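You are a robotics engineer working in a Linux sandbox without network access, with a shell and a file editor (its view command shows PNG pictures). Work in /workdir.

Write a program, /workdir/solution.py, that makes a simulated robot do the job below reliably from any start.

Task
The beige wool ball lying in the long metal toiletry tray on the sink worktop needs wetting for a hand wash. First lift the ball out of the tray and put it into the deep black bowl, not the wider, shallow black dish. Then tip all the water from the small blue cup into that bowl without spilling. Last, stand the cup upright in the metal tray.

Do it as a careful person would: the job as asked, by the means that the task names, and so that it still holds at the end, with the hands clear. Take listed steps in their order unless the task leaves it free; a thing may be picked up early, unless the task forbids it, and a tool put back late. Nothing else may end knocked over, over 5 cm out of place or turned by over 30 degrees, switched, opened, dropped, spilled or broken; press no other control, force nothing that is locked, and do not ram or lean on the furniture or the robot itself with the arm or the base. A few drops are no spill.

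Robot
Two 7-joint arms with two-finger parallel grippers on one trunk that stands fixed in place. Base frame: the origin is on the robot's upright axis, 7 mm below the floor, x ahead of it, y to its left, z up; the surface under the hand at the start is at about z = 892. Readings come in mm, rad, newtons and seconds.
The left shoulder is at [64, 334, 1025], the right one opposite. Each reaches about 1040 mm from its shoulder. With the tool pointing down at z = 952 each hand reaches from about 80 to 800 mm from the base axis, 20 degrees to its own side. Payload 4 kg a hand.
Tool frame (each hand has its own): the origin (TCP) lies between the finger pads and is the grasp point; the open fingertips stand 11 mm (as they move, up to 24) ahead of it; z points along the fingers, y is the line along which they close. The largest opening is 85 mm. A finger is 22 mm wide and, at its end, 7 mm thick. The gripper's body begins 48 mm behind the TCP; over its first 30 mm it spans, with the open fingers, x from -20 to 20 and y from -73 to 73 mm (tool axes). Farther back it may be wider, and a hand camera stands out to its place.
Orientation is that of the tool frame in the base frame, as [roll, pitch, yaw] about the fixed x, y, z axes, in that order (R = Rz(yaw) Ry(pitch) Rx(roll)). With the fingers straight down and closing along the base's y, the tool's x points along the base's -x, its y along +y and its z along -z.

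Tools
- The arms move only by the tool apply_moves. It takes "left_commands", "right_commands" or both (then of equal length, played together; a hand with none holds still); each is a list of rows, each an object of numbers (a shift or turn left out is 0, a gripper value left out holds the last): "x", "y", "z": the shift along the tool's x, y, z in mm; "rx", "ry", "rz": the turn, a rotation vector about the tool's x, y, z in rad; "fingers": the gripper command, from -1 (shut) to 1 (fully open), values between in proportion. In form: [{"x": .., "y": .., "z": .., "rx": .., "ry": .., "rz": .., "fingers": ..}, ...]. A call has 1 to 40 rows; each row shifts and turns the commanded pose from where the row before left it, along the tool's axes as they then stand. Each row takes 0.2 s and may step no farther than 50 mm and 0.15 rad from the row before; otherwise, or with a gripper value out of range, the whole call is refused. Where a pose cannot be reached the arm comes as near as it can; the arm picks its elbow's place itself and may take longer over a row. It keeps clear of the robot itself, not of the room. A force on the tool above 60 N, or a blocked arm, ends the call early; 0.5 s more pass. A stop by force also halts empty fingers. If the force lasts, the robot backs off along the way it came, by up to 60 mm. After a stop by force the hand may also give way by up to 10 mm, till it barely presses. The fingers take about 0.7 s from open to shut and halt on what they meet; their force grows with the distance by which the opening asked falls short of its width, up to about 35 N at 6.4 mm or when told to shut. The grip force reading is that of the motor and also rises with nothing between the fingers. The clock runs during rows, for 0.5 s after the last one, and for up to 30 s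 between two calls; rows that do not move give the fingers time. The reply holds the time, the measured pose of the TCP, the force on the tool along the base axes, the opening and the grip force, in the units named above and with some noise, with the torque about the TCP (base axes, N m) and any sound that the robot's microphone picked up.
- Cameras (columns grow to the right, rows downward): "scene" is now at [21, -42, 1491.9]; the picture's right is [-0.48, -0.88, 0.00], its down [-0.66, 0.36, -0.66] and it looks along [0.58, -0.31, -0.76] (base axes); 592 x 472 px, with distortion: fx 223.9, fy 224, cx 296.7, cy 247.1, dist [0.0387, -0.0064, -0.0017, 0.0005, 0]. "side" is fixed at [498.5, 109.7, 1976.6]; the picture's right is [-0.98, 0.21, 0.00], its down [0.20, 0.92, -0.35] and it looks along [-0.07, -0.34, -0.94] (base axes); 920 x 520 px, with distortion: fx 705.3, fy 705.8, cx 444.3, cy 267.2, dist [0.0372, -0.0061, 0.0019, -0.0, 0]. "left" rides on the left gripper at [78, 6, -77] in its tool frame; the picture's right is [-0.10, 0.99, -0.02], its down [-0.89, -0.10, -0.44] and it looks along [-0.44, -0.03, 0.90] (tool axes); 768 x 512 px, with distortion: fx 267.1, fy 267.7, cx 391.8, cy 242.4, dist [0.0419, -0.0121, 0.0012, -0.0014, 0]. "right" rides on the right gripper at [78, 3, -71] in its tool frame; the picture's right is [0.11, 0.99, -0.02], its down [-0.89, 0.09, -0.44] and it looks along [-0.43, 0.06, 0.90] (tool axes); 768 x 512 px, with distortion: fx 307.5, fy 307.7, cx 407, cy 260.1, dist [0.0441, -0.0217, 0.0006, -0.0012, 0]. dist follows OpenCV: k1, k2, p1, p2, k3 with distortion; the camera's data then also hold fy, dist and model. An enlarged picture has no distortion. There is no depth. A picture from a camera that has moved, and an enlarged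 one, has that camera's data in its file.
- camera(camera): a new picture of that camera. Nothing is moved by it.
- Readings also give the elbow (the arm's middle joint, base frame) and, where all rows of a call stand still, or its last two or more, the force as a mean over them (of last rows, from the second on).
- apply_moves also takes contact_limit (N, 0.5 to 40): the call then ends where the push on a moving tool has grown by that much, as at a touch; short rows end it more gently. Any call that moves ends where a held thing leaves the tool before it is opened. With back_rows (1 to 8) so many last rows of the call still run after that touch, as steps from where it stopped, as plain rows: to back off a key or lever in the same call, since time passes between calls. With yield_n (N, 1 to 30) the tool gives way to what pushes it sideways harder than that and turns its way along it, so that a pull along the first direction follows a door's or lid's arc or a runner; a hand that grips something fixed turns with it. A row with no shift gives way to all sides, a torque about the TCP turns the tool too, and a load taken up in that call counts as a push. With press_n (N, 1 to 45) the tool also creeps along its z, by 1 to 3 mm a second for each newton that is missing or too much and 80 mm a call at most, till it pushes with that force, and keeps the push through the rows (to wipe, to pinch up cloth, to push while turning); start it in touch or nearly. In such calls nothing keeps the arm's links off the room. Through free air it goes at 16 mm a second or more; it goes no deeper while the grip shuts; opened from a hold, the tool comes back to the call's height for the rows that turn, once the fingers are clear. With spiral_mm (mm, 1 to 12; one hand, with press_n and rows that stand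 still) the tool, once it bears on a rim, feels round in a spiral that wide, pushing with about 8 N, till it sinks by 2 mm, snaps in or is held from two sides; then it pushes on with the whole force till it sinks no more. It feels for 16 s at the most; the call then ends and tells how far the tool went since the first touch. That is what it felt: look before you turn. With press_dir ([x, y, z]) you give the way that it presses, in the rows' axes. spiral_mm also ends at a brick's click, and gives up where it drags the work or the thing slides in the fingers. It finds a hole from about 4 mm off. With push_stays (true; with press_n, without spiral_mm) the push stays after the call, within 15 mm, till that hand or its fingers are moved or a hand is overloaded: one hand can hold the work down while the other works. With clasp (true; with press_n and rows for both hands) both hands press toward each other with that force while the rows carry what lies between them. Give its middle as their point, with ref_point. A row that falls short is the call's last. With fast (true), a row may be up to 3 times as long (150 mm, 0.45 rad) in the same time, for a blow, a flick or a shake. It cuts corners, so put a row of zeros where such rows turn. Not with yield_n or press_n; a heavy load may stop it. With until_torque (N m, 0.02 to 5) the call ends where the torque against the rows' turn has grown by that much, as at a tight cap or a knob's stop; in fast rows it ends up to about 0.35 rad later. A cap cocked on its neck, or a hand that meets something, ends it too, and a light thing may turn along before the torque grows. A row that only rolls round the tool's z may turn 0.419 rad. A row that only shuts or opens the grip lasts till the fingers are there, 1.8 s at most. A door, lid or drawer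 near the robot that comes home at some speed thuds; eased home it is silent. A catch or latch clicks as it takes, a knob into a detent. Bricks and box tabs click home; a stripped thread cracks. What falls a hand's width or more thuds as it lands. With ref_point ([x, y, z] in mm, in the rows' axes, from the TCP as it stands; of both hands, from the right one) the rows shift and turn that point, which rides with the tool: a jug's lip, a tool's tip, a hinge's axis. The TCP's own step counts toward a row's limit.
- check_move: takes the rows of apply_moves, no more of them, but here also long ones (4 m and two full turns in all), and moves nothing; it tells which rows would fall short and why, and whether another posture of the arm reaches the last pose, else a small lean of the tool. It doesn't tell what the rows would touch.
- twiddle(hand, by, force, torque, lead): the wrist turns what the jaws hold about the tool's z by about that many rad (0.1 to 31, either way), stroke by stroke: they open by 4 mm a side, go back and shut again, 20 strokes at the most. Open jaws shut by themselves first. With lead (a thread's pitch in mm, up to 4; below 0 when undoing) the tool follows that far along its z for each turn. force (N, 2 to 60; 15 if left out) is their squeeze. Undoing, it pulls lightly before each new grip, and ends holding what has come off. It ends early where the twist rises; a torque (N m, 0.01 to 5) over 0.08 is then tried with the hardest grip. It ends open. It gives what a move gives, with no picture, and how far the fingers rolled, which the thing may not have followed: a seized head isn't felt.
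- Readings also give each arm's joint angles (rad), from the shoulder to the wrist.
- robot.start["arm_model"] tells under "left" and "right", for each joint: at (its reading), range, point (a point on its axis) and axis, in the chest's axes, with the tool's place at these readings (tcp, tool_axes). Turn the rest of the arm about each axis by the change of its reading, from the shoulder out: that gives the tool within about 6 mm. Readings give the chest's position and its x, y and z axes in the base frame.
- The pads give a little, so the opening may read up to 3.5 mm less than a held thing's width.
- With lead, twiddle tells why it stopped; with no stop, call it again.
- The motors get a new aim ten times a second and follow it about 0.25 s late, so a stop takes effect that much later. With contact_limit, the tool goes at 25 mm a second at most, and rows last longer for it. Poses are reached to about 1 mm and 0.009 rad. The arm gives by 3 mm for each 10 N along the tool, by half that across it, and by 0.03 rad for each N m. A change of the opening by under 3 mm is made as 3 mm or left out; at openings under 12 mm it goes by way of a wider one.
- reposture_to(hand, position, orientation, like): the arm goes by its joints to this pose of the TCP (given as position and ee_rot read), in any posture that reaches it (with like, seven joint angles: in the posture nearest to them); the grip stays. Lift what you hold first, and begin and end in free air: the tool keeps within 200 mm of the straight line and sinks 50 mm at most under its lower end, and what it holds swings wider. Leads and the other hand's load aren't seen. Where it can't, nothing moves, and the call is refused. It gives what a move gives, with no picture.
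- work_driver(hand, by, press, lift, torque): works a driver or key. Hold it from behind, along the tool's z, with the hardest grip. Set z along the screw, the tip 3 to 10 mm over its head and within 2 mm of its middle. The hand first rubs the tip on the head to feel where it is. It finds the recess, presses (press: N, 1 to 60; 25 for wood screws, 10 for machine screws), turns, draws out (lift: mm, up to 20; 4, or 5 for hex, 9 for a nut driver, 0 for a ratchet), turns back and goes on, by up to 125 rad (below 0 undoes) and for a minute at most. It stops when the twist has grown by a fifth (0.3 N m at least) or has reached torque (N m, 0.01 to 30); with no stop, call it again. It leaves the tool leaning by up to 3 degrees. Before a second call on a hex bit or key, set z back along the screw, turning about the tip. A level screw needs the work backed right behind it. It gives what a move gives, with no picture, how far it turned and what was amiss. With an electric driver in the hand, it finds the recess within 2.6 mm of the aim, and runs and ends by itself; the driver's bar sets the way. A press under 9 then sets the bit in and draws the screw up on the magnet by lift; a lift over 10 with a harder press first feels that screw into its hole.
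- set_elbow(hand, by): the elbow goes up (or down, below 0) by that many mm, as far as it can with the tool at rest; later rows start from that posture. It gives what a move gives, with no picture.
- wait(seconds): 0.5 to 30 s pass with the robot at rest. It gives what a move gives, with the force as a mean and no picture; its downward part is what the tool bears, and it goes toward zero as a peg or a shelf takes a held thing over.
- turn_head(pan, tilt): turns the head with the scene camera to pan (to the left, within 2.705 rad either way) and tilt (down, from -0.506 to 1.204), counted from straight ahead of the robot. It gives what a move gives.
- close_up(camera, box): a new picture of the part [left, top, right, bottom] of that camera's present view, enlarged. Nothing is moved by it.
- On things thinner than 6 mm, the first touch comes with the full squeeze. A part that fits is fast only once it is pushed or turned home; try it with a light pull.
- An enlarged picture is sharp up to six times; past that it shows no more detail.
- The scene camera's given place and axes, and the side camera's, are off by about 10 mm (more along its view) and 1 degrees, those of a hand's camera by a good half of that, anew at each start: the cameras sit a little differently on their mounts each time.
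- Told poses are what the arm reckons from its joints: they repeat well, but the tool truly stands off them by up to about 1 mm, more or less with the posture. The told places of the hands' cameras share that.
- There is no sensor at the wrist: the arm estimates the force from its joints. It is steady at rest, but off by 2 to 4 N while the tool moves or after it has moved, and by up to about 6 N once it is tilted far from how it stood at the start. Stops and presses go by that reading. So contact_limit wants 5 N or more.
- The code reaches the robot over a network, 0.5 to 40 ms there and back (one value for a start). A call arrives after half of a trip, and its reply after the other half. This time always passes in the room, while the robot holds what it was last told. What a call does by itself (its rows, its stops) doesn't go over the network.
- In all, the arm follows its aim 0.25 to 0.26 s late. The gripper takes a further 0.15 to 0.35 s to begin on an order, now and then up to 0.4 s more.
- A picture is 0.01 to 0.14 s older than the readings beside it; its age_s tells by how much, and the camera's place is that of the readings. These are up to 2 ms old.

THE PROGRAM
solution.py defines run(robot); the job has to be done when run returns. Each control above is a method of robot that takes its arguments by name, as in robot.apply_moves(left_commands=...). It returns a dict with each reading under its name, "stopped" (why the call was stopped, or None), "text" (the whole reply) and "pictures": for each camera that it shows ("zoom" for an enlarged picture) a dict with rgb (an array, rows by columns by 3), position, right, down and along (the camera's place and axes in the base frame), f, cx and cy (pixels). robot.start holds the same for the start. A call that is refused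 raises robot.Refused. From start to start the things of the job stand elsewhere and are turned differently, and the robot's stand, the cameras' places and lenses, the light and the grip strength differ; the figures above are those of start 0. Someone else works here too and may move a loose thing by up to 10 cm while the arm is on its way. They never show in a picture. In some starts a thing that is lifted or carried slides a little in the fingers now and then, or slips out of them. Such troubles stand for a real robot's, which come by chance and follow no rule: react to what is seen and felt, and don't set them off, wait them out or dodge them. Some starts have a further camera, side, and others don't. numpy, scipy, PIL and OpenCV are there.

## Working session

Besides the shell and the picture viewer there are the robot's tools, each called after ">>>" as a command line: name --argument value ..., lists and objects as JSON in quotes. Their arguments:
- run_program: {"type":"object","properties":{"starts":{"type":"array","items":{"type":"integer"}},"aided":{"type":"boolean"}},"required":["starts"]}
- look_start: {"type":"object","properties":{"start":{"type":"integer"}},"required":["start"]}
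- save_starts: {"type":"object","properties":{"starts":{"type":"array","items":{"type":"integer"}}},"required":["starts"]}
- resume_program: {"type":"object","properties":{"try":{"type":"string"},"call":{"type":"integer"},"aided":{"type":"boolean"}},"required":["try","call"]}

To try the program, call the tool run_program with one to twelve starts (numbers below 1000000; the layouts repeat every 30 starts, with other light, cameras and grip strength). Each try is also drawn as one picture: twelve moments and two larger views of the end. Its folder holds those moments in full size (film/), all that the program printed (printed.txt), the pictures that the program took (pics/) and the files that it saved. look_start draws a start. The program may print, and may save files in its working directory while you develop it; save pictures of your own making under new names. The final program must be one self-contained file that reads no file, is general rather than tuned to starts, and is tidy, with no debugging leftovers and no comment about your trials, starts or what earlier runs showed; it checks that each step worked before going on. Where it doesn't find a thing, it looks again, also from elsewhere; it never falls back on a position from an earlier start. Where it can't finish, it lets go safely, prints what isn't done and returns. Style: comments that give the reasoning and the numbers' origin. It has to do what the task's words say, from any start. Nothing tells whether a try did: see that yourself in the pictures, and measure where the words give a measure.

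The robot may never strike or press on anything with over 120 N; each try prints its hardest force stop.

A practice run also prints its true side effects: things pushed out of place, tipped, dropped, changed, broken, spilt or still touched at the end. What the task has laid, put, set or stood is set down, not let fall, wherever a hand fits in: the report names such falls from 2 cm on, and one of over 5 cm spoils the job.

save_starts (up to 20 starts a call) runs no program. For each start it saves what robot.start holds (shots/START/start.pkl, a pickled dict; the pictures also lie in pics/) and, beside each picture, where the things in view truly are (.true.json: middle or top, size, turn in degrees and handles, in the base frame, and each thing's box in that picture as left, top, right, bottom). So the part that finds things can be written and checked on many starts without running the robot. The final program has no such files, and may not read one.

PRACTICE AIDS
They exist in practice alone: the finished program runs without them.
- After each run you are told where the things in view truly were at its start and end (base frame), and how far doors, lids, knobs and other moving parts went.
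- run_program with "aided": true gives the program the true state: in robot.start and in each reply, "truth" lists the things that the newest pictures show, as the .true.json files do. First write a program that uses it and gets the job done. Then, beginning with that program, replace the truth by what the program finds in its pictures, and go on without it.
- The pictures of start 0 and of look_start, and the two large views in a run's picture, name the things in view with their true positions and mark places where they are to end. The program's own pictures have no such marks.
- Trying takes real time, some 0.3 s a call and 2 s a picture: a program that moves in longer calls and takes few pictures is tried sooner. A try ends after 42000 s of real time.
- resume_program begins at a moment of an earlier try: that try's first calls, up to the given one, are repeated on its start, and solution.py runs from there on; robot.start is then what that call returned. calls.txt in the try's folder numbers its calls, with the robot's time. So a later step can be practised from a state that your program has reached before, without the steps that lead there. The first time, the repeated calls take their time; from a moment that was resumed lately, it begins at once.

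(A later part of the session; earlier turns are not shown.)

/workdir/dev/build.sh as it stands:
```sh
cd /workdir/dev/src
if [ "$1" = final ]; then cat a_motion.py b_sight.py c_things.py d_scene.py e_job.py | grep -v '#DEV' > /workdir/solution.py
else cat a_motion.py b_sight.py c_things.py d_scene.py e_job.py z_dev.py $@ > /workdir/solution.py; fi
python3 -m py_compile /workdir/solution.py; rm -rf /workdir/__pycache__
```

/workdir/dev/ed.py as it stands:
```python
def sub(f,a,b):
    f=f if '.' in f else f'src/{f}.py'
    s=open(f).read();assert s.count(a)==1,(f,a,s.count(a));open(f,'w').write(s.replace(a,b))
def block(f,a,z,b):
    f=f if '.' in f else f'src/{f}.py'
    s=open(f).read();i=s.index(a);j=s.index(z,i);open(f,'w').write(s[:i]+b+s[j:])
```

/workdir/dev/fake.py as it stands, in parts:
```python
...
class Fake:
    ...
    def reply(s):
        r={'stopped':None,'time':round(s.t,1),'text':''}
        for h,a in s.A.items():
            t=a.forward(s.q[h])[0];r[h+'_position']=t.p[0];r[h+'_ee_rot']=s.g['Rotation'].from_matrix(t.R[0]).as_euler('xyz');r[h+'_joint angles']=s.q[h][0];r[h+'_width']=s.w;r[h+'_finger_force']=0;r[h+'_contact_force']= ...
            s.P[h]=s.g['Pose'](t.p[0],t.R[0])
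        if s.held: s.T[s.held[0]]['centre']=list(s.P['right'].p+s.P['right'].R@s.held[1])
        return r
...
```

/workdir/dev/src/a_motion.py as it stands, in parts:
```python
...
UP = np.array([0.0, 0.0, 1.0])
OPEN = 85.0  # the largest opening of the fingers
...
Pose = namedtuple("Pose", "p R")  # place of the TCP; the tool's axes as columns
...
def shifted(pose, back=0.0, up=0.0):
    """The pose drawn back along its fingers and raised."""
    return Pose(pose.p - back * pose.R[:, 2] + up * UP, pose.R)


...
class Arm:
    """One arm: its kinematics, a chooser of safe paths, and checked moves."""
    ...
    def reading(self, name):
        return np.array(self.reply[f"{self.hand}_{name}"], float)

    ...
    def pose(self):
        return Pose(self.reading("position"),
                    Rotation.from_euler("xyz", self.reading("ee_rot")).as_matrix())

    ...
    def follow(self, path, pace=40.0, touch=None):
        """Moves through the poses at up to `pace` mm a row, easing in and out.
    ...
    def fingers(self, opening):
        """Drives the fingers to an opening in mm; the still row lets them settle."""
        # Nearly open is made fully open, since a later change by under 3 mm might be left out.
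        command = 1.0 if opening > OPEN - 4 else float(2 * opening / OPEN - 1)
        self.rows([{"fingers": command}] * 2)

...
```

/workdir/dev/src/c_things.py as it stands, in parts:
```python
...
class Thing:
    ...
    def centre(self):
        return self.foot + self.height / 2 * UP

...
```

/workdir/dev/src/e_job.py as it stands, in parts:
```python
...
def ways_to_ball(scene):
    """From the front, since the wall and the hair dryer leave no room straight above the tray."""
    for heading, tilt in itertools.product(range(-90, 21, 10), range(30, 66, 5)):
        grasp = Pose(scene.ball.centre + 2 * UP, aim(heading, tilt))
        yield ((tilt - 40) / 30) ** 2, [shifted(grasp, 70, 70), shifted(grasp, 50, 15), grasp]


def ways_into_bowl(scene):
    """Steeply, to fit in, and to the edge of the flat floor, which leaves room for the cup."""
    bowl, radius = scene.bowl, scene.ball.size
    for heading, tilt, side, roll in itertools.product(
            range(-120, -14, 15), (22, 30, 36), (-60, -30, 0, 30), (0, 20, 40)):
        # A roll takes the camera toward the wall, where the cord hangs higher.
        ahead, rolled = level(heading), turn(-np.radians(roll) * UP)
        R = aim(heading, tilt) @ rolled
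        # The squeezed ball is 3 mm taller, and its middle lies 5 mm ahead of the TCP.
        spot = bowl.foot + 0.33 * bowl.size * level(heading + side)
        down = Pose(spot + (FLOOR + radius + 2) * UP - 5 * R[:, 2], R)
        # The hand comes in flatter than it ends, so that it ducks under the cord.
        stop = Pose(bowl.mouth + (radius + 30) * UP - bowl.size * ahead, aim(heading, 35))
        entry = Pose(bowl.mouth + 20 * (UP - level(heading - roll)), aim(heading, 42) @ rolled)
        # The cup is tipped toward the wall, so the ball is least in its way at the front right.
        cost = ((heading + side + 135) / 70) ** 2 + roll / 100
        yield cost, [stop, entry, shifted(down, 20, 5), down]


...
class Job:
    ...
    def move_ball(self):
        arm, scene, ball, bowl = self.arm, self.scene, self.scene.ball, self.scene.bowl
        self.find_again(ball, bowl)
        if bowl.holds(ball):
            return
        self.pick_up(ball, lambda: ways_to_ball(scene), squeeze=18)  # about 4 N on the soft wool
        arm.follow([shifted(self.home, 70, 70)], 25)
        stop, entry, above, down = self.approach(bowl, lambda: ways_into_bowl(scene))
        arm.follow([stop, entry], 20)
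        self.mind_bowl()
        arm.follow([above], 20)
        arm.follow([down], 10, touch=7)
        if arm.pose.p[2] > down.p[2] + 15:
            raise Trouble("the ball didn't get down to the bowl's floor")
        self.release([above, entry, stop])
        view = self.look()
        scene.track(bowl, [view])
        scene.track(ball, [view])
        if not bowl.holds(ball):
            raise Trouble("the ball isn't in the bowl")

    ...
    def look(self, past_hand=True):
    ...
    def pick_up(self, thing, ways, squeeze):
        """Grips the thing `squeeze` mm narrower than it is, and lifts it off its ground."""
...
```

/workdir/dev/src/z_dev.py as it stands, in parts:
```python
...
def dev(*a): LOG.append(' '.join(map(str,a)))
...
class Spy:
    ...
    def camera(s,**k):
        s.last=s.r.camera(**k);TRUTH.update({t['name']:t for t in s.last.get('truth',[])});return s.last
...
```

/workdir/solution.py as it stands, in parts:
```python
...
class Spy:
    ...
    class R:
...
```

View /workdir/dev/z.png

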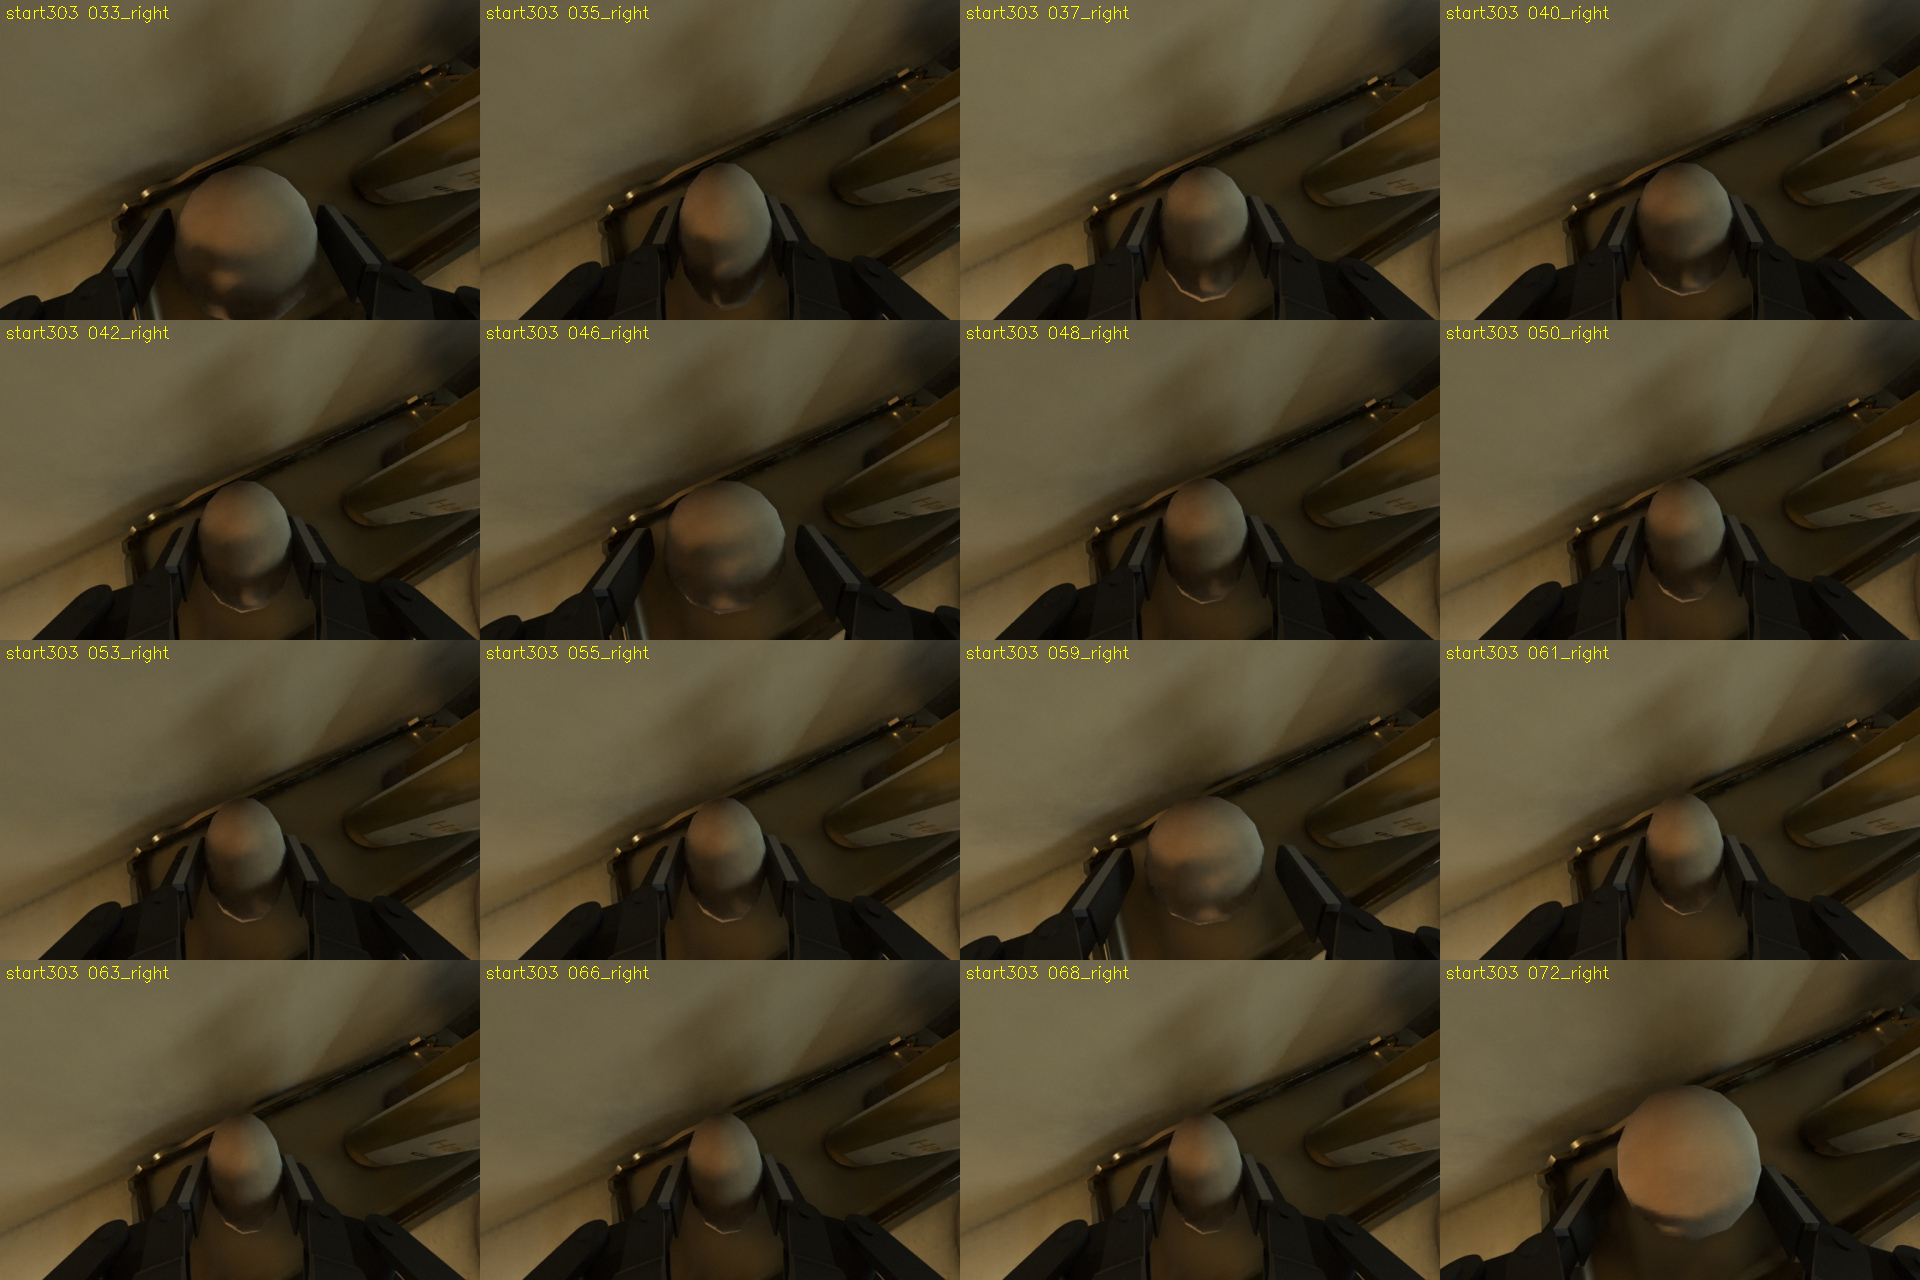

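```bash
cd /workdir/dev; cat > src/griptest.py <<'E'


SQ=(18,8,12,26,34,71,18)
def run(robot):
    arm=Arm(robot,'right',robot.start);R=arm.pose.R
    def ball():
        r=robot.camera(camera='right');return [t for t in r['truth'] if t['name']=='wool dryer ball'][0]
    def rel(): return ((ball()['centre']-arm.pose.p)@arm.pose.R).round(1)
    def sample(n):
        o=[]
        for k in range(n):
            if k: arm.reply=robot.wait(seconds=.5)
            o.append('%.1f/%.1f'%(arm.reading('width'),arm.reading('finger_force')))
        return ' '.join(o)
    p0=np.array(ball()['centre'])
    for s in SQ:
        b=ball();home=Pose(np.array(b['centre'])+2*UP,R);arm.follow([home],10)
        t=arm.reply['time'];arm.fingers(max(0,b['size'][0]-s));print('squeeze',s,'dt %.1f'%(arm.reply['time']-t),sample(5),rel(),arm.reading('contact_force'))
        try:
            arm.follow([shifted(home,up=18)],10);print('      up',sample(6),rel(),arm.reading('contact_force'))
            arm.follow([Pose(arm.pose.p+p0-ball()['centre']+4*UP,R)],10,6)
        except Trouble as e: print(e)
        arm.fingers(OPEN)
E
bash build.sh griptest.py
```

```text
(no output)
```

>>> resume_program --try "037_start303" --call 25 --aided true

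```text
start 303: the program ran to its end; ended at 162 s after 111 calls; force stops 0; side effects: the hand isn't clear of wool dryer ball; picture: runs/039_start303/film.png
truly, at the start (base frame, mm): wool dryer ball middle [899.0, -170.0, 988.0], turned 29.0 degrees; black bowl middle [539.0, -401.0, 993.0], turned 171.0 degrees; detergent cup middle [553.0, -196.0, 965.0], turned -2.0 degrees; silver tray middle [901.0, -246.0, 958.0], turned -175.0 degrees; hair dryer cord middle [412.0, -377.0, 975.0]; hair drawer middle [506.0, -298.0, 814.0], slid to 0.0 (shut 0.0, open 384.0); hair dryer stand middle [757.0, -343.0, 1242.0], turned -175.0 degrees
truly, at the end (base frame, mm): wool dryer ball middle [907.0, -168.0, 988.0], turned 26.0 degrees; black bowl middle [539.0, -401.0, 993.0], turned 171.0 degrees; detergent cup middle [553.0, -196.0, 965.0], turned -2.0 degrees; silver tray middle [902.0, -246.0, 958.0], turned -175.0 degrees; hair oil bottle middle [896.0, -277.0, 1027.0], turned -105.0 degrees; hand cream tube middle [916.0, -337.0, 1055.0], turned -120.0 degrees; hair dryer stand middle [757.0, -343.0, 1242.0], turned -175.0 degrees; cold tap middle [892.0, 160.0, 992.0], turned to 0.0 degrees (shut 0.0, open 120.0); faucet spout middle [826.0, 212.0, 1054.0], turned to 0.0 degrees (shut -40.0, open 40.0)
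truly, parts that move: hair drawer slides from 0 (shut) to 384 (open) mm: 0 at the start, 0 to 0 on the way, 0 at the end; cold tap turns from 0 (shut) to 120 (open) degrees: 0 at the start, 0 to 0 on the way, 0 at the end; faucet spout turns from -40 (shut) to 40 (open) degrees: 0 at the start, 0 to 0 on the way, 0 at the end
squeeze 18 dt 1.9 50.0/14.8 54.0/11.7 56.0/11.8 58.5/1.4 52.8/21.4 [ 3.9 -0.3  5.1] [1.7 0.9 0.2]
a move was stopped: stopped in row 3 (right hand): the held thing left the tool; the commanded pose is now the measured one
squeeze 8 dt 1.8 62.5/3.0 62.0/2.8 62.0/2.6 62.0/2.1 62.0/2.8 [-1.9  0.2  4.1] [0.4 0.3 2.3]
      up 62.0/2.6 62.0/2.3 62.0/1.9 62.0/1.8 62.0/1.6 62.0/2.2 [-1.5 -0.3  3.6] [ 1.1  1.3 -1. ]
squeeze 12 dt 1.8 59.5/12.6 60.8/5.3 60.5/3.5 60.5/3.0 60.5/2.8 [-0.5  0.1  4.7] [0.5 0.  3.7]
      up 60.5/2.1 60.5/2.5 60.5/2.3 60.5/2.8 60.5/2.4 60.5/2.4 [-0.3 -0.1  3.5] [ 1.8 -0.2  0.4]
squeeze 26 dt 1.7 49.5/9.8 48.8/10.9 48.5/10.8 48.5/10.5 48.5/10.5 [-1.1 -0.2  7.6] [4.1 0.6 3.7]
      up 48.5/9.6 48.5/10.3 48.5/9.9 48.5/9.7 48.5/10.3 48.5/9.8 [-1.   0.1  7.4] [ 2.8 -0.2 -0.3]
squeeze 34 dt 1.4 47.2/26.0 43.5/25.1 43.5/19.1 43.2/21.4 42.8/20.1 [-1.  -0.5  7.6] [3.1 1.  4.9]
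      up 42.8/20.6 42.8/20.5 42.8/20.6 42.8/20.3 42.8/20.3 42.8/20.4 [-1.2  0.1  7. ] [ 3.3  1.3 -1. ]
squeeze 71 dt 2.6 42.5/23.9 42.0/23.4 42.0/24.0 42.0/23.9 42.0/23.6 [-1.1  0.1  7.7] [0.4 1.7 5.1]
      up 42.0/23.3 42.0/23.1 42.0/23.3 42.0/23.1 42.0/23.1 42.0/23.4 [-1.1 -0.5  7.5] [ 2.2 -0.4 -0.6]
squeeze 18 dt 1.8 55.5/8.6 63.2/0.0 54.0/6.5 64.0/0.6 55.5/6.9 [2.6 0.  6.8] [ 1.6 -0.1  3.2]
a move was stopped: stopped in row 5 (right hand): the held thing left the tool; the commanded pose is now the measured one
```

```bash
cd /workdir/dev; python3 - <<'E'
from ed import *
sub('e_job',"        self.pick_up(ball, lambda: ways_to_ball(scene), squeeze=18)  # about 4 N on the soft wool\n",
"""        # Squeezed to half its width (some 20 N) the wool is firm; in a light grip it can bounce.
        self.pick_up(ball, lambda: ways_to_ball(scene), squeeze=ball.size)
""")
sub('e_job',"# The squeezed ball is 3 mm taller, and its middle lies 5 mm ahead of the TCP.","# The fingers advance as they shut, so the ball's middle lies 7 mm ahead of the TCP.")
sub('e_job',"- 5 * R[:, 2], R)","- 7 * R[:, 2], R)")
sub('e_job',"""        if arm.pose.p[2] > down.p[2] + 15:""","""        self.look(); dev("   down", (arm.pose.p - down.p).round(1), "ball rel", ((TRUTH["wool dryer ball"]["centre"] - arm.pose.p) @ arm.pose.R).round(1), "over floor", TRUTH["wool dryer ball"]["centre"][2] - ball.centre[2])  #DEV
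        if arm.pose.p[2] > down.p[2] + 15:""")
E
grep -B3 "left the tool" ../runs/0[23]*/log.txt | grep -v track | cut -c1-130 | tail -32; bash build.sh
```

```text
../runs/023_start0/log.txt-  plan: #0 of 1/1 cost 0.1 head -30 tilt 40 room [170.  49.  32. 185. 262. 264. 143.] play 1.03 miss 0.
../runs/023_start0/log.txt-7 move_ball.pick_up 44.1 w 85.1 0.1 F [ 1.6  2.2 -1. ] p [ 773. -204.  983.]
../runs/023_start0/log.txt:TROUBLE a move was stopped: stopped in row 6 (right hand): the held thing left the tool; the commanded 
--
../runs/023_start6/log.txt-13 pour.pick_up.check_hold 77.1 w 73.3 24.3 F [-0.8  0.   0.3] p [ 395. -143. 1023.]
../runs/023_start6/log.txt-  in hand [ 0.   0.2 -0.4] bare 0.29
../runs/023_start6/log.txt-  plan: #6 of 5/7 cost 6.7 head -15 tilt 55 room [ 11. 125. 389.  18. 149. 110.] play 0.22 miss 0.0 tra
../runs/023_start6/log.txt:TROUBLE a move was stopped: stopped in row 6 (right hand): the held thing left the tool; the commanded 
--
../runs/026_start13/log.txt-13 pour.pick_up.check_hold 82.7 w 66.3 27.0 F [ 0.   2.2 -2.1] p [ 271. -224.  936.]
../runs/026_start13/log.txt-  in hand [ 0.2 -0.1 -0.6] bare -0.48
../runs/026_start13/log.txt-  plan: #60 of 60/84 cost -0.1 head -30 tilt 55 room [ 13.  86. 324.  79.  76.  66.] play 0.34 miss 0.
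../runs/026_start13/log.txt:TROUBLE a move was stopped: stopped in row 9 (right hand): the held thing left the tool; the commanded
--
../runs/026_start36/log.txt-16 pour.pick_up.check_hold 100.8 w 72.5 32.8 F [-1.6  0.5 -1.3] p [ 395. -142. 1024.]
../runs/026_start36/log.txt-  in hand [-0.3 -0.  -0.6] bare 0.29
../runs/026_start36/log.txt-  plan: #26 of 35/84 cost 5.7 head -75 tilt 55 room [ 14.  41. 304.  23. 168. 113.] play 0.19 miss 0.0
../runs/026_start36/log.txt:TROUBLE a move was stopped: stopped in row 5 (right hand): the held thing left the tool; the commanded
--
../runs/026_start8/log.txt-  plan: #0 of 1/1 cost 0.1 head -10 tilt 45 room [ 84.  27.  61. 101. 266. 325. 140.] play 0.47 miss 0.
../runs/026_start8/log.txt-7 move_ball.pick_up 42.0 w 85.2 0.1 F [-0.6  2.  -0.4] p [ 841.  -61. 1064.]
../runs/026_start8/log.txt:TROUBLE a move was stopped: stopped in row 6 (right hand): the held thing left the tool; the commanded 
--
../runs/027_start4/log.txt-  plan: #0 of 1/1 cost 0.1 head -40 tilt 40 room [135.  28.  32. 175. 266. 303. 195.] play 0.90 miss 0.
../runs/027_start4/log.txt-7 move_ball.pick_up 42.2 w 85.3 0.2 F [-4.   2.6  1.7] p [ 750. -251.  975.]
../runs/027_start4/log.txt:TROUBLE a move was stopped: stopped in row 6 (right hand): the held thing left the tool; the commanded 
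--
../runs/034_start60/log.txt-  plan: #0 of 1/1 cost 0.1 head -30 tilt 40 room [170.  46.  23. 163. 264. 271. 143.] play 1.03 miss 0
../runs/034_start60/log.txt-8 move_ball.pick_up 47.0 w 85.3 0.1 F [ 0.1  1.  -1.5] p [ 774. -203.  982.]
../runs/034_start60/log.txt:TROUBLE a move was stopped: stopped in row 2 (right hand): the held thing left the tool; the commanded
```

>>> run_program --starts '[303,313,3,36,8,4,0,6]' --aided true

```text
start 303: the program ran to its end; ended at 136 s after 71 calls; force stops 0; side effects: none; picture: runs/040_start303/film.png
truly, at the start (base frame, mm): wool dryer ball middle [899.0, -170.0, 988.0], turned 29.0 degrees; black bowl middle [539.0, -401.0, 993.0], turned 171.0 degrees; detergent cup middle [553.0, -196.0, 965.0], turned -2.0 degrees; silver tray middle [901.0, -246.0, 958.0], turned -175.0 degrees; hair dryer cord middle [412.0, -377.0, 975.0]; hair drawer middle [506.0, -298.0, 814.0], slid to 0.0 (shut 0.0, open 384.0); hair dryer stand middle [757.0, -343.0, 1242.0], turned -175.0 degrees
truly, at the end (base frame, mm): wool dryer ball middle [555.0, -422.0, 990.0], turned -7.0 degrees; black bowl middle [539.0, -401.0, 993.0], turned 172.0 degrees; detergent cup middle [897.0, -172.0, 969.0], turned 33.0 degrees; silver tray middle [902.0, -246.0, 958.0], turned -175.0 degrees; hair dryer stand middle [757.0, -343.0, 1242.0], turned -175.0 degrees; faucet spout middle [826.0, 212.0, 1054.0], turned to 0.0 degrees (shut -40.0, open 40.0); hair oil bottle middle [896.0, -277.0, 1027.0], turned -105.0 degrees; hair dryer cord middle [412.0, -377.0, 975.0]; cold tap middle [892.0, 160.0, 992.0], turned to 0.0 degrees (shut 0.0, open 120.0); hand cream tube middle [916.0, -337.0, 1055.0],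 turned -120.0 degrees
truly, parts that move: hair drawer slides from 0 (shut) to 384 (open) mm: 0 at the start, 0 to 0 on the way, 0 at the end; faucet spout turns from -40 (shut) to 40 (open) degrees: 0 at the start, 0 to 0 on the way, 0 at the end; cold tap turns from 0 (shut) to 120 (open) degrees: 0 at the start, 0 to 0 on the way, 0 at the end; hot tap turns from 0 (shut) to 120 (open) degrees: 0 at the start, 0 to 0 on the way, 0 at the end; washing machine power button slides from 0 (shut) to 4 (open) mm: -0 at the start, -0 to -0 on the way, -0 at the end
The job is done.

start 313: the program ran to its end; ended at 149 s after 84 calls; force stops 0; side effects: none; picture: runs/040_start313/film.png
truly, at the start (base frame, mm): wool dryer ball middle [780.0, -111.0, 924.0], turned -11.0 degrees; black bowl middle [457.0, -203.0, 928.0], turned -90.0 degrees; detergent cup middle [272.0, -229.0, 902.0], turned 30.0 degrees; silver tray middle [801.0, -182.0, 895.0], turned -175.0 degrees; hair dryer cord middle [338.0, -308.0, 911.0]; hair dryer switch middle [638.0, -281.0, 1462.0], slid to 0.0 (shut 0.0, open 23.0); hair dryer stand middle [663.0, -280.0, 1163.0], turned -176.0 degrees; hair dryer middle [674.0, -269.0, 1457.0], turned 167.0 degrees; faucet spout middle [734.0, 242.0, 986.0], turned to 0.0 degrees (shut -40.0, open 40.0)
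truly, at the end (base frame, mm): wool dryer ball middle [475.0, -226.0, 925.0], turned -85.0 degrees; black bowl middle [457.0, -203.0, 928.0], turned -90.0 degrees; detergent cup middle [793.0, -111.0, 906.0], turned 88.0 degrees; silver tray middle [801.0, -182.0, 895.0], turned -175.0 degrees; hair dryer stand middle [663.0, -280.0, 1163.0], turned -176.0 degrees; hair dryer middle [674.0, -269.0, 1457.0], turned 167.0 degrees; hair dryer switch middle [638.0, -281.0, 1462.0], slid to 0.0 (shut 0.0, open 23.0); hair oil bottle middle [796.0, -212.0, 961.0], turned -105.0 degrees; hand cream tube middle [814.0, -268.0, 975.0], turned -120.0 degrees; faucet spout middle [734.0, 242.0, 986.0], turned to 0.0 degrees (shut -40.0, open 40.0); cold tap middle [795.0, 193.0, 927.0], turned to 0.0 degrees (shut 0.0, open 120.0)
truly, parts that move: hair dryer switch slides from 0 (shut) to 23 (open) mm: 0 at the start, 0 to 0 on the way, 0 at the end; faucet spout turns from -40 (shut) to 40 (open) degrees: 0 at the start, 0 to 0 on the way, 0 at the end; cold tap turns from 0 (shut) to 120 (open) degrees: 0 at the start, 0 to 0 on the way, 0 at the end; hot tap turns from 0 (shut) to 120 (open) degrees: 0 at the start, 0 to 0 on the way, 0 at the end; hair drawer slides from 0 (shut) to 361 (open) mm: 0 at the start, 0 to 0 on the way, 0 at the end
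Trouble: a move was stopped: stopped in row 6 (right hand): the held thing left the tool; the commanded pose is now the measured one
The job is done.

start 3: the program ran to its end; ended at 130 s after 71 calls; force stops 0; side effects: none; picture: runs/040_start3/film.png
truly, at the start (base frame, mm): wool dryer ball middle [899.0, -170.0, 988.0], turned 29.0 degrees; black bowl middle [539.0, -401.0, 993.0], turned 171.0 degrees; detergent cup middle [553.0, -196.0, 965.0], turned -2.0 degrees; silver tray middle [901.0, -246.0, 958.0], turned -175.0 degrees; hair dryer cord middle [412.0, -377.0, 975.0]; hair drawer middle [506.0, -298.0, 814.0], slid to 0.0 (shut 0.0, open 384.0); hair dryer stand middle [757.0, -343.0, 1242.0], turned -175.0 degrees
truly, at the end (base frame, mm): wool dryer ball middle [504.0, -411.0, 990.0], turned -32.0 degrees; black bowl middle [539.0, -401.0, 993.0], turned 172.0 degrees; detergent cup middle [895.0, -172.0, 969.0], turned 33.0 degrees; silver tray middle [902.0, -246.0, 958.0], turned -175.0 degrees; hair dryer stand middle [757.0, -343.0, 1242.0], turned -175.0 degrees; faucet spout middle [826.0, 212.0, 1054.0], turned to 0.0 degrees (shut -40.0, open 40.0); hair oil bottle middle [896.0, -277.0, 1027.0], turned -105.0 degrees; hair dryer cord middle [412.0, -377.0, 975.0]; cold tap middle [892.0, 160.0, 992.0], turned to 0.0 degrees (shut 0.0, open 120.0); hand cream tube middle [916.0, -337.0, 1055.0], turned -120.0 degrees
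truly, parts that move: hair drawer slides from 0 (shut) to 384 (open) mm: 0 at the start, 0 to 0 on the way, 0 at the end; faucet spout turns from -40 (shut) to 40 (open) degrees: 0 at the start, 0 to 0 on the way, 0 at the end; cold tap turns from 0 (shut) to 120 (open) degrees: 0 at the start, 0 to 0 on the way, 0 at the end; hot tap turns from 0 (shut) to 120 (open) degrees: 0 at the start, 0 to 0 on the way, 0 at the end; washing machine power button slides from 0 (shut) to 4 (open) mm: -0 at the start, -0 to -0 on the way, -0 at the end
The job is done.

start 36: the program ran to its end; ended at 150 s after 86 calls; force stops 0; side effects: none; picture: runs/040_start36/film.png
truly, at the start (base frame, mm): wool dryer ball middle [937.0, -70.0, 1014.0], turned 0.0 degrees; black bowl middle [575.0, -333.0, 1019.0], turned 15.0 degrees; detergent cup middle [398.0, -146.0, 990.0], turned -118.0 degrees; silver tray middle [946.0, -166.0, 984.0], turned -171.0 degrees; hair dryer cord middle [452.0, -302.0, 1000.0]; hair drawer middle [546.0, -220.0, 836.0], slid to 0.0 (shut 0.0, open 393.0); hair dryer stand middle [804.0, -262.0, 1274.0], turned -174.0 degrees
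truly, at the end (base frame, mm): wool dryer ball middle [583.0, -358.0, 1016.0], turned -51.0 degrees; black bowl middle [575.0, -333.0, 1019.0], turned 15.0 degrees; detergent cup middle [935.0, -92.0, 995.0], turned -87.0 degrees; silver tray middle [946.0, -166.0, 984.0], turned -171.0 degrees; hair dryer stand middle [804.0, -262.0, 1274.0], turned -174.0 degrees; hair dryer cord middle [452.0, -302.0, 1000.0]; hair drawer middle [546.0, -220.0, 836.0], slid to 0.0 (shut 0.0, open 393.0); hair oil bottle middle [943.0, -199.0, 1051.0], turned -101.0 degrees; hand cream tube middle [967.0, -259.0, 1073.0], turned -116.0 degrees
truly, parts that move: hair drawer slides from 0 (shut) to 393 (open) mm: 0 at the start, 0 to 0 on the way, 0 at the end; cold tap turns from 0 (shut) to 120 (open) degrees: 0 at the start, 0 to 0 on the way, 0 at the end; faucet spout turns from -40 (shut) to 40 (open) degrees: 0 at the start, 0 to 0 on the way, 0 at the end
Trouble: the cup has slid down in the fingers
The job is done.

start 8: the program ran to its end; ended at 128 s after 71 calls; force stops 0; side effects: something was spilt; picture: runs/040_start8/film.png
truly, at the start (base frame, mm): wool dryer ball middle [873.0, -67.0, 1013.0], turned 66.0 degrees; black bowl middle [563.0, -138.0, 1018.0], turned -174.0 degrees; detergent cup middle [347.0, -124.0, 989.0], turned 165.0 degrees; silver tray middle [896.0, -143.0, 982.0], turned -173.0 degrees; hair dryer cord middle [397.0, -284.0, 999.0]; hair drawer middle [491.0, -201.0, 835.0], slid to 0.0 (shut 0.0, open 393.0); hair dryer stand middle [749.0, -241.0, 1273.0], turned -174.0 degrees; faucet spout middle [806.0, 329.0, 1080.0], turned to 0.0 degrees (shut -40.0, open 40.0)
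truly, at the end (base frame, mm): wool dryer ball middle [574.0, -170.0, 1014.0], turned 14.0 degrees; black bowl middle [563.0, -140.0, 1018.0], turned -174.0 degrees; detergent cup middle [887.0, -69.0, 993.0], turned -167.0 degrees; silver tray middle [896.0, -143.0, 982.0], turned -173.0 degrees; hair dryer stand middle [749.0, -241.0, 1273.0], turned -174.0 degrees; hair oil bottle middle [891.0, -175.0, 1054.0], turned -103.0 degrees; hair dryer cord middle [397.0, -284.0, 999.0]; hand cream tube middle [914.0, -236.0, 1079.0], turned -118.0 degrees; hair drawer middle [491.0, -201.0, 835.0], slid to 0.0 (shut 0.0, open 393.0)
truly, parts that move: hair drawer slides from 0 (shut) to 393 (open) mm: 0 at the start, 0 to 0 on the way, 0 at the end; faucet spout turns from -40 (shut) to 40 (open) degrees: 0 at the start, 0 to 0 on the way, 0 at the end; cold tap turns from 0 (shut) to 120 (open) degrees: 0 at the start, 0 to 0 on the way, 0 at the end
The job is done.

start 4: the program ran to its end; ended at 129 s after 71 calls; force stops 0; side effects: none; picture: runs/040_start4/film.png
truly, at the start (base frame, mm): wool dryer ball middle [775.0, -270.0, 920.0], turned 62.0 degrees; black bowl middle [452.0, -274.0, 925.0], turned 82.0 degrees; detergent cup middle [298.0, -203.0, 899.0], turned 6.0 degrees; silver tray middle [779.0, -338.0, 892.0], turned 177.0 degrees; hair dryer cord middle [312.0, -396.0, 908.0]; hair dryer switch middle [608.0, -409.0, 1450.0], slid to 0.0 (shut 0.0, open 23.0); hair dryer stand middle [632.0, -410.0, 1156.0], turned 177.0 degrees; hair dryer middle [645.0, -401.0, 1446.0], turned 159.0 degrees
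truly, at the end (base frame, mm): wool dryer ball middle [443.0, -302.0, 921.0], turned -5.0 degrees; black bowl middle [452.0, -274.0, 925.0], turned 82.0 degrees; detergent cup middle [783.0, -271.0, 903.0], turned 45.0 degrees; silver tray middle [779.0, -338.0, 892.0], turned 177.0 degrees; faucet spout middle [769.0, 90.0, 981.0], turned to 0.0 degrees (shut -40.0, open 40.0); cold tap middle [823.0, 34.0, 924.0], turned to 0.0 degrees (shut 0.0, open 120.0); hair dryer middle [645.0, -401.0, 1446.0], turned 159.0 degrees; hair dryer stand middle [632.0, -410.0, 1156.0], turned 177.0 degrees; hair dryer switch middle [608.0, -409.0, 1450.0], slid to 0.0 (shut 0.0, open 23.0); hair oil bottle middle [770.0, -366.0, 958.0], turned -113.0 degrees; hot tap middle [829.0, 151.0, 924.0], turned to 0.0 degrees (shut 0.0, open 120.0)
truly, parts that move: hair dryer switch slides from 0 (shut) to 23 (open) mm: 0 at the start, 0 to 0 on the way, 0 at the end; faucet spout turns from -40 (shut) to 40 (open) degrees: 0 at the start, 0 to 0 on the way, 0 at the end; cold tap turns from 0 (shut) to 120 (open) degrees: 0 at the start, 0 to 0 on the way, 0 at the end; hot tap turns from 0 (shut) to 120 (open) degrees: 0 at the start, 0 to 0 on the way, 0 at the end; hair drawer slides from 0 (shut) to 356 (open) mm: 0 at the start, 0 to 0 on the way, 0 at the end
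The job is done.

start 0: the program ran to its end; ended at 133 s after 71 calls; force stops 0; side effects: none; picture: runs/040_start0/film.png
truly, at the start (base frame, mm): wool dryer ball middle [801.0, -220.0, 928.0], turned -75.0 degrees; black bowl middle [416.0, -239.0, 933.0], turned 94.0 degrees; detergent cup middle [262.0, -272.0, 907.0], turned 138.0 degrees; silver tray middle [796.0, -310.0, 900.0], turned 178.0 degrees; hair dryer cord middle [325.0, -371.0, 916.0]; hair dryer switch middle [624.0, -381.0, 1464.0], slid to 0.0 (shut 0.0, open 23.0); hair dryer stand middle [649.0, -382.0, 1166.0], turned 177.0 degrees; hair dryer middle [662.0, -373.0, 1460.0], turned 160.0 degrees
truly, at the end (base frame, mm): wool dryer ball middle [408.0, -266.0, 929.0], turned -150.0 degrees; black bowl middle [416.0, -239.0, 933.0], turned 94.0 degrees; detergent cup middle [800.0, -239.0, 910.0], turned 168.0 degrees; silver tray middle [796.0, -310.0, 900.0], turned 178.0 degrees; faucet spout middle [782.0, 125.0, 990.0], turned to 0.0 degrees (shut -40.0, open 40.0); hair dryer middle [662.0, -373.0, 1460.0], turned 160.0 degrees; hair dryer stand middle [649.0, -382.0, 1166.0], turned 177.0 degrees; cold tap middle [837.0, 68.0, 932.0], turned to 0.0 degrees (shut 0.0, open 120.0); hair oil bottle middle [787.0, -338.0, 970.0], turned -112.0 degrees; hair dryer switch middle [624.0, -381.0, 1464.0], slid to 0.0 (shut 0.0, open 23.0); hand cream tube middle [798.0, -397.0, 986.0], turned -127.0 degrees
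truly, parts that move: hair dryer switch slides from 0 (shut) to 23 (open) mm: 0 at the start, 0 to 0 on the way, 0 at the end; faucet spout turns from -40 (shut) to 40 (open) degrees: 0 at the start, 0 to 0 on the way, 0 at the end; cold tap turns from 0 (shut) to 120 (open) degrees: 0 at the start, 0 to 0 on the way, 0 at the end; hot tap turns from 0 (shut) to 120 (open) degrees: 0 at the start, 0 to 0 on the way, 0 at the end; hair drawer slides from 0 (shut) to 360 (open) mm: 0 at the start, 0 to 0 on the way, 0 at the end
The job is done.

start 6: the program ran to its end; ended at 152 s after 86 calls; force stops 0; side effects: none; picture: runs/040_start6/film.png
truly, at the start (base frame, mm): wool dryer ball middle [937.0, -70.0, 1014.0], turned 0.0 degrees; black bowl middle [575.0, -333.0, 1019.0], turned 15.0 degrees; detergent cup middle [398.0, -146.0, 990.0], turned -118.0 degrees; silver tray middle [946.0, -166.0, 984.0], turned -171.0 degrees; hair dryer cord middle [452.0, -302.0, 1000.0]; hair drawer middle [546.0, -220.0, 836.0], slid to 0.0 (shut 0.0, open 393.0); hair dryer stand middle [804.0, -262.0, 1274.0], turned -174.0 degrees
truly, at the end (base frame, mm): wool dryer ball middle [580.0, -360.0, 1016.0], turned -48.0 degrees; black bowl middle [575.0, -333.0, 1019.0], turned 15.0 degrees; detergent cup middle [931.0, -92.0, 995.0], turned -82.0 degrees; silver tray middle [946.0, -166.0, 984.0], turned -171.0 degrees; hair dryer stand middle [804.0, -262.0, 1274.0], turned -174.0 degrees; hair dryer cord middle [452.0, -302.0, 1000.0]; hair drawer middle [546.0, -220.0, 836.0], slid to 0.0 (shut 0.0, open 393.0); hair oil bottle middle [943.0, -199.0, 1051.0], turned -101.0 degrees; hand cream tube middle [967.0, -259.0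, 1073.0], turned -116.0 degrees
truly, parts that move: hair drawer slides from 0 (shut) to 393 (open) mm: 0 at the start, 0 to 0 on the way, 0 at the end; cold tap turns from 0 (shut) to 120 (open) degrees: 0 at the start, 0 to 0 on the way, 0 at the end; faucet spout turns from -40 (shut) to 40 (open) degrees: 0 at the start, 0 to 0 on the way, 0 at the end; washing machine power button slides from 0 (shut) to 4 (open) mm: -0 at the start, -0 to -0 on the way, -0 at the end
Trouble: the cup has slid down in the fingers
The job is done.
```

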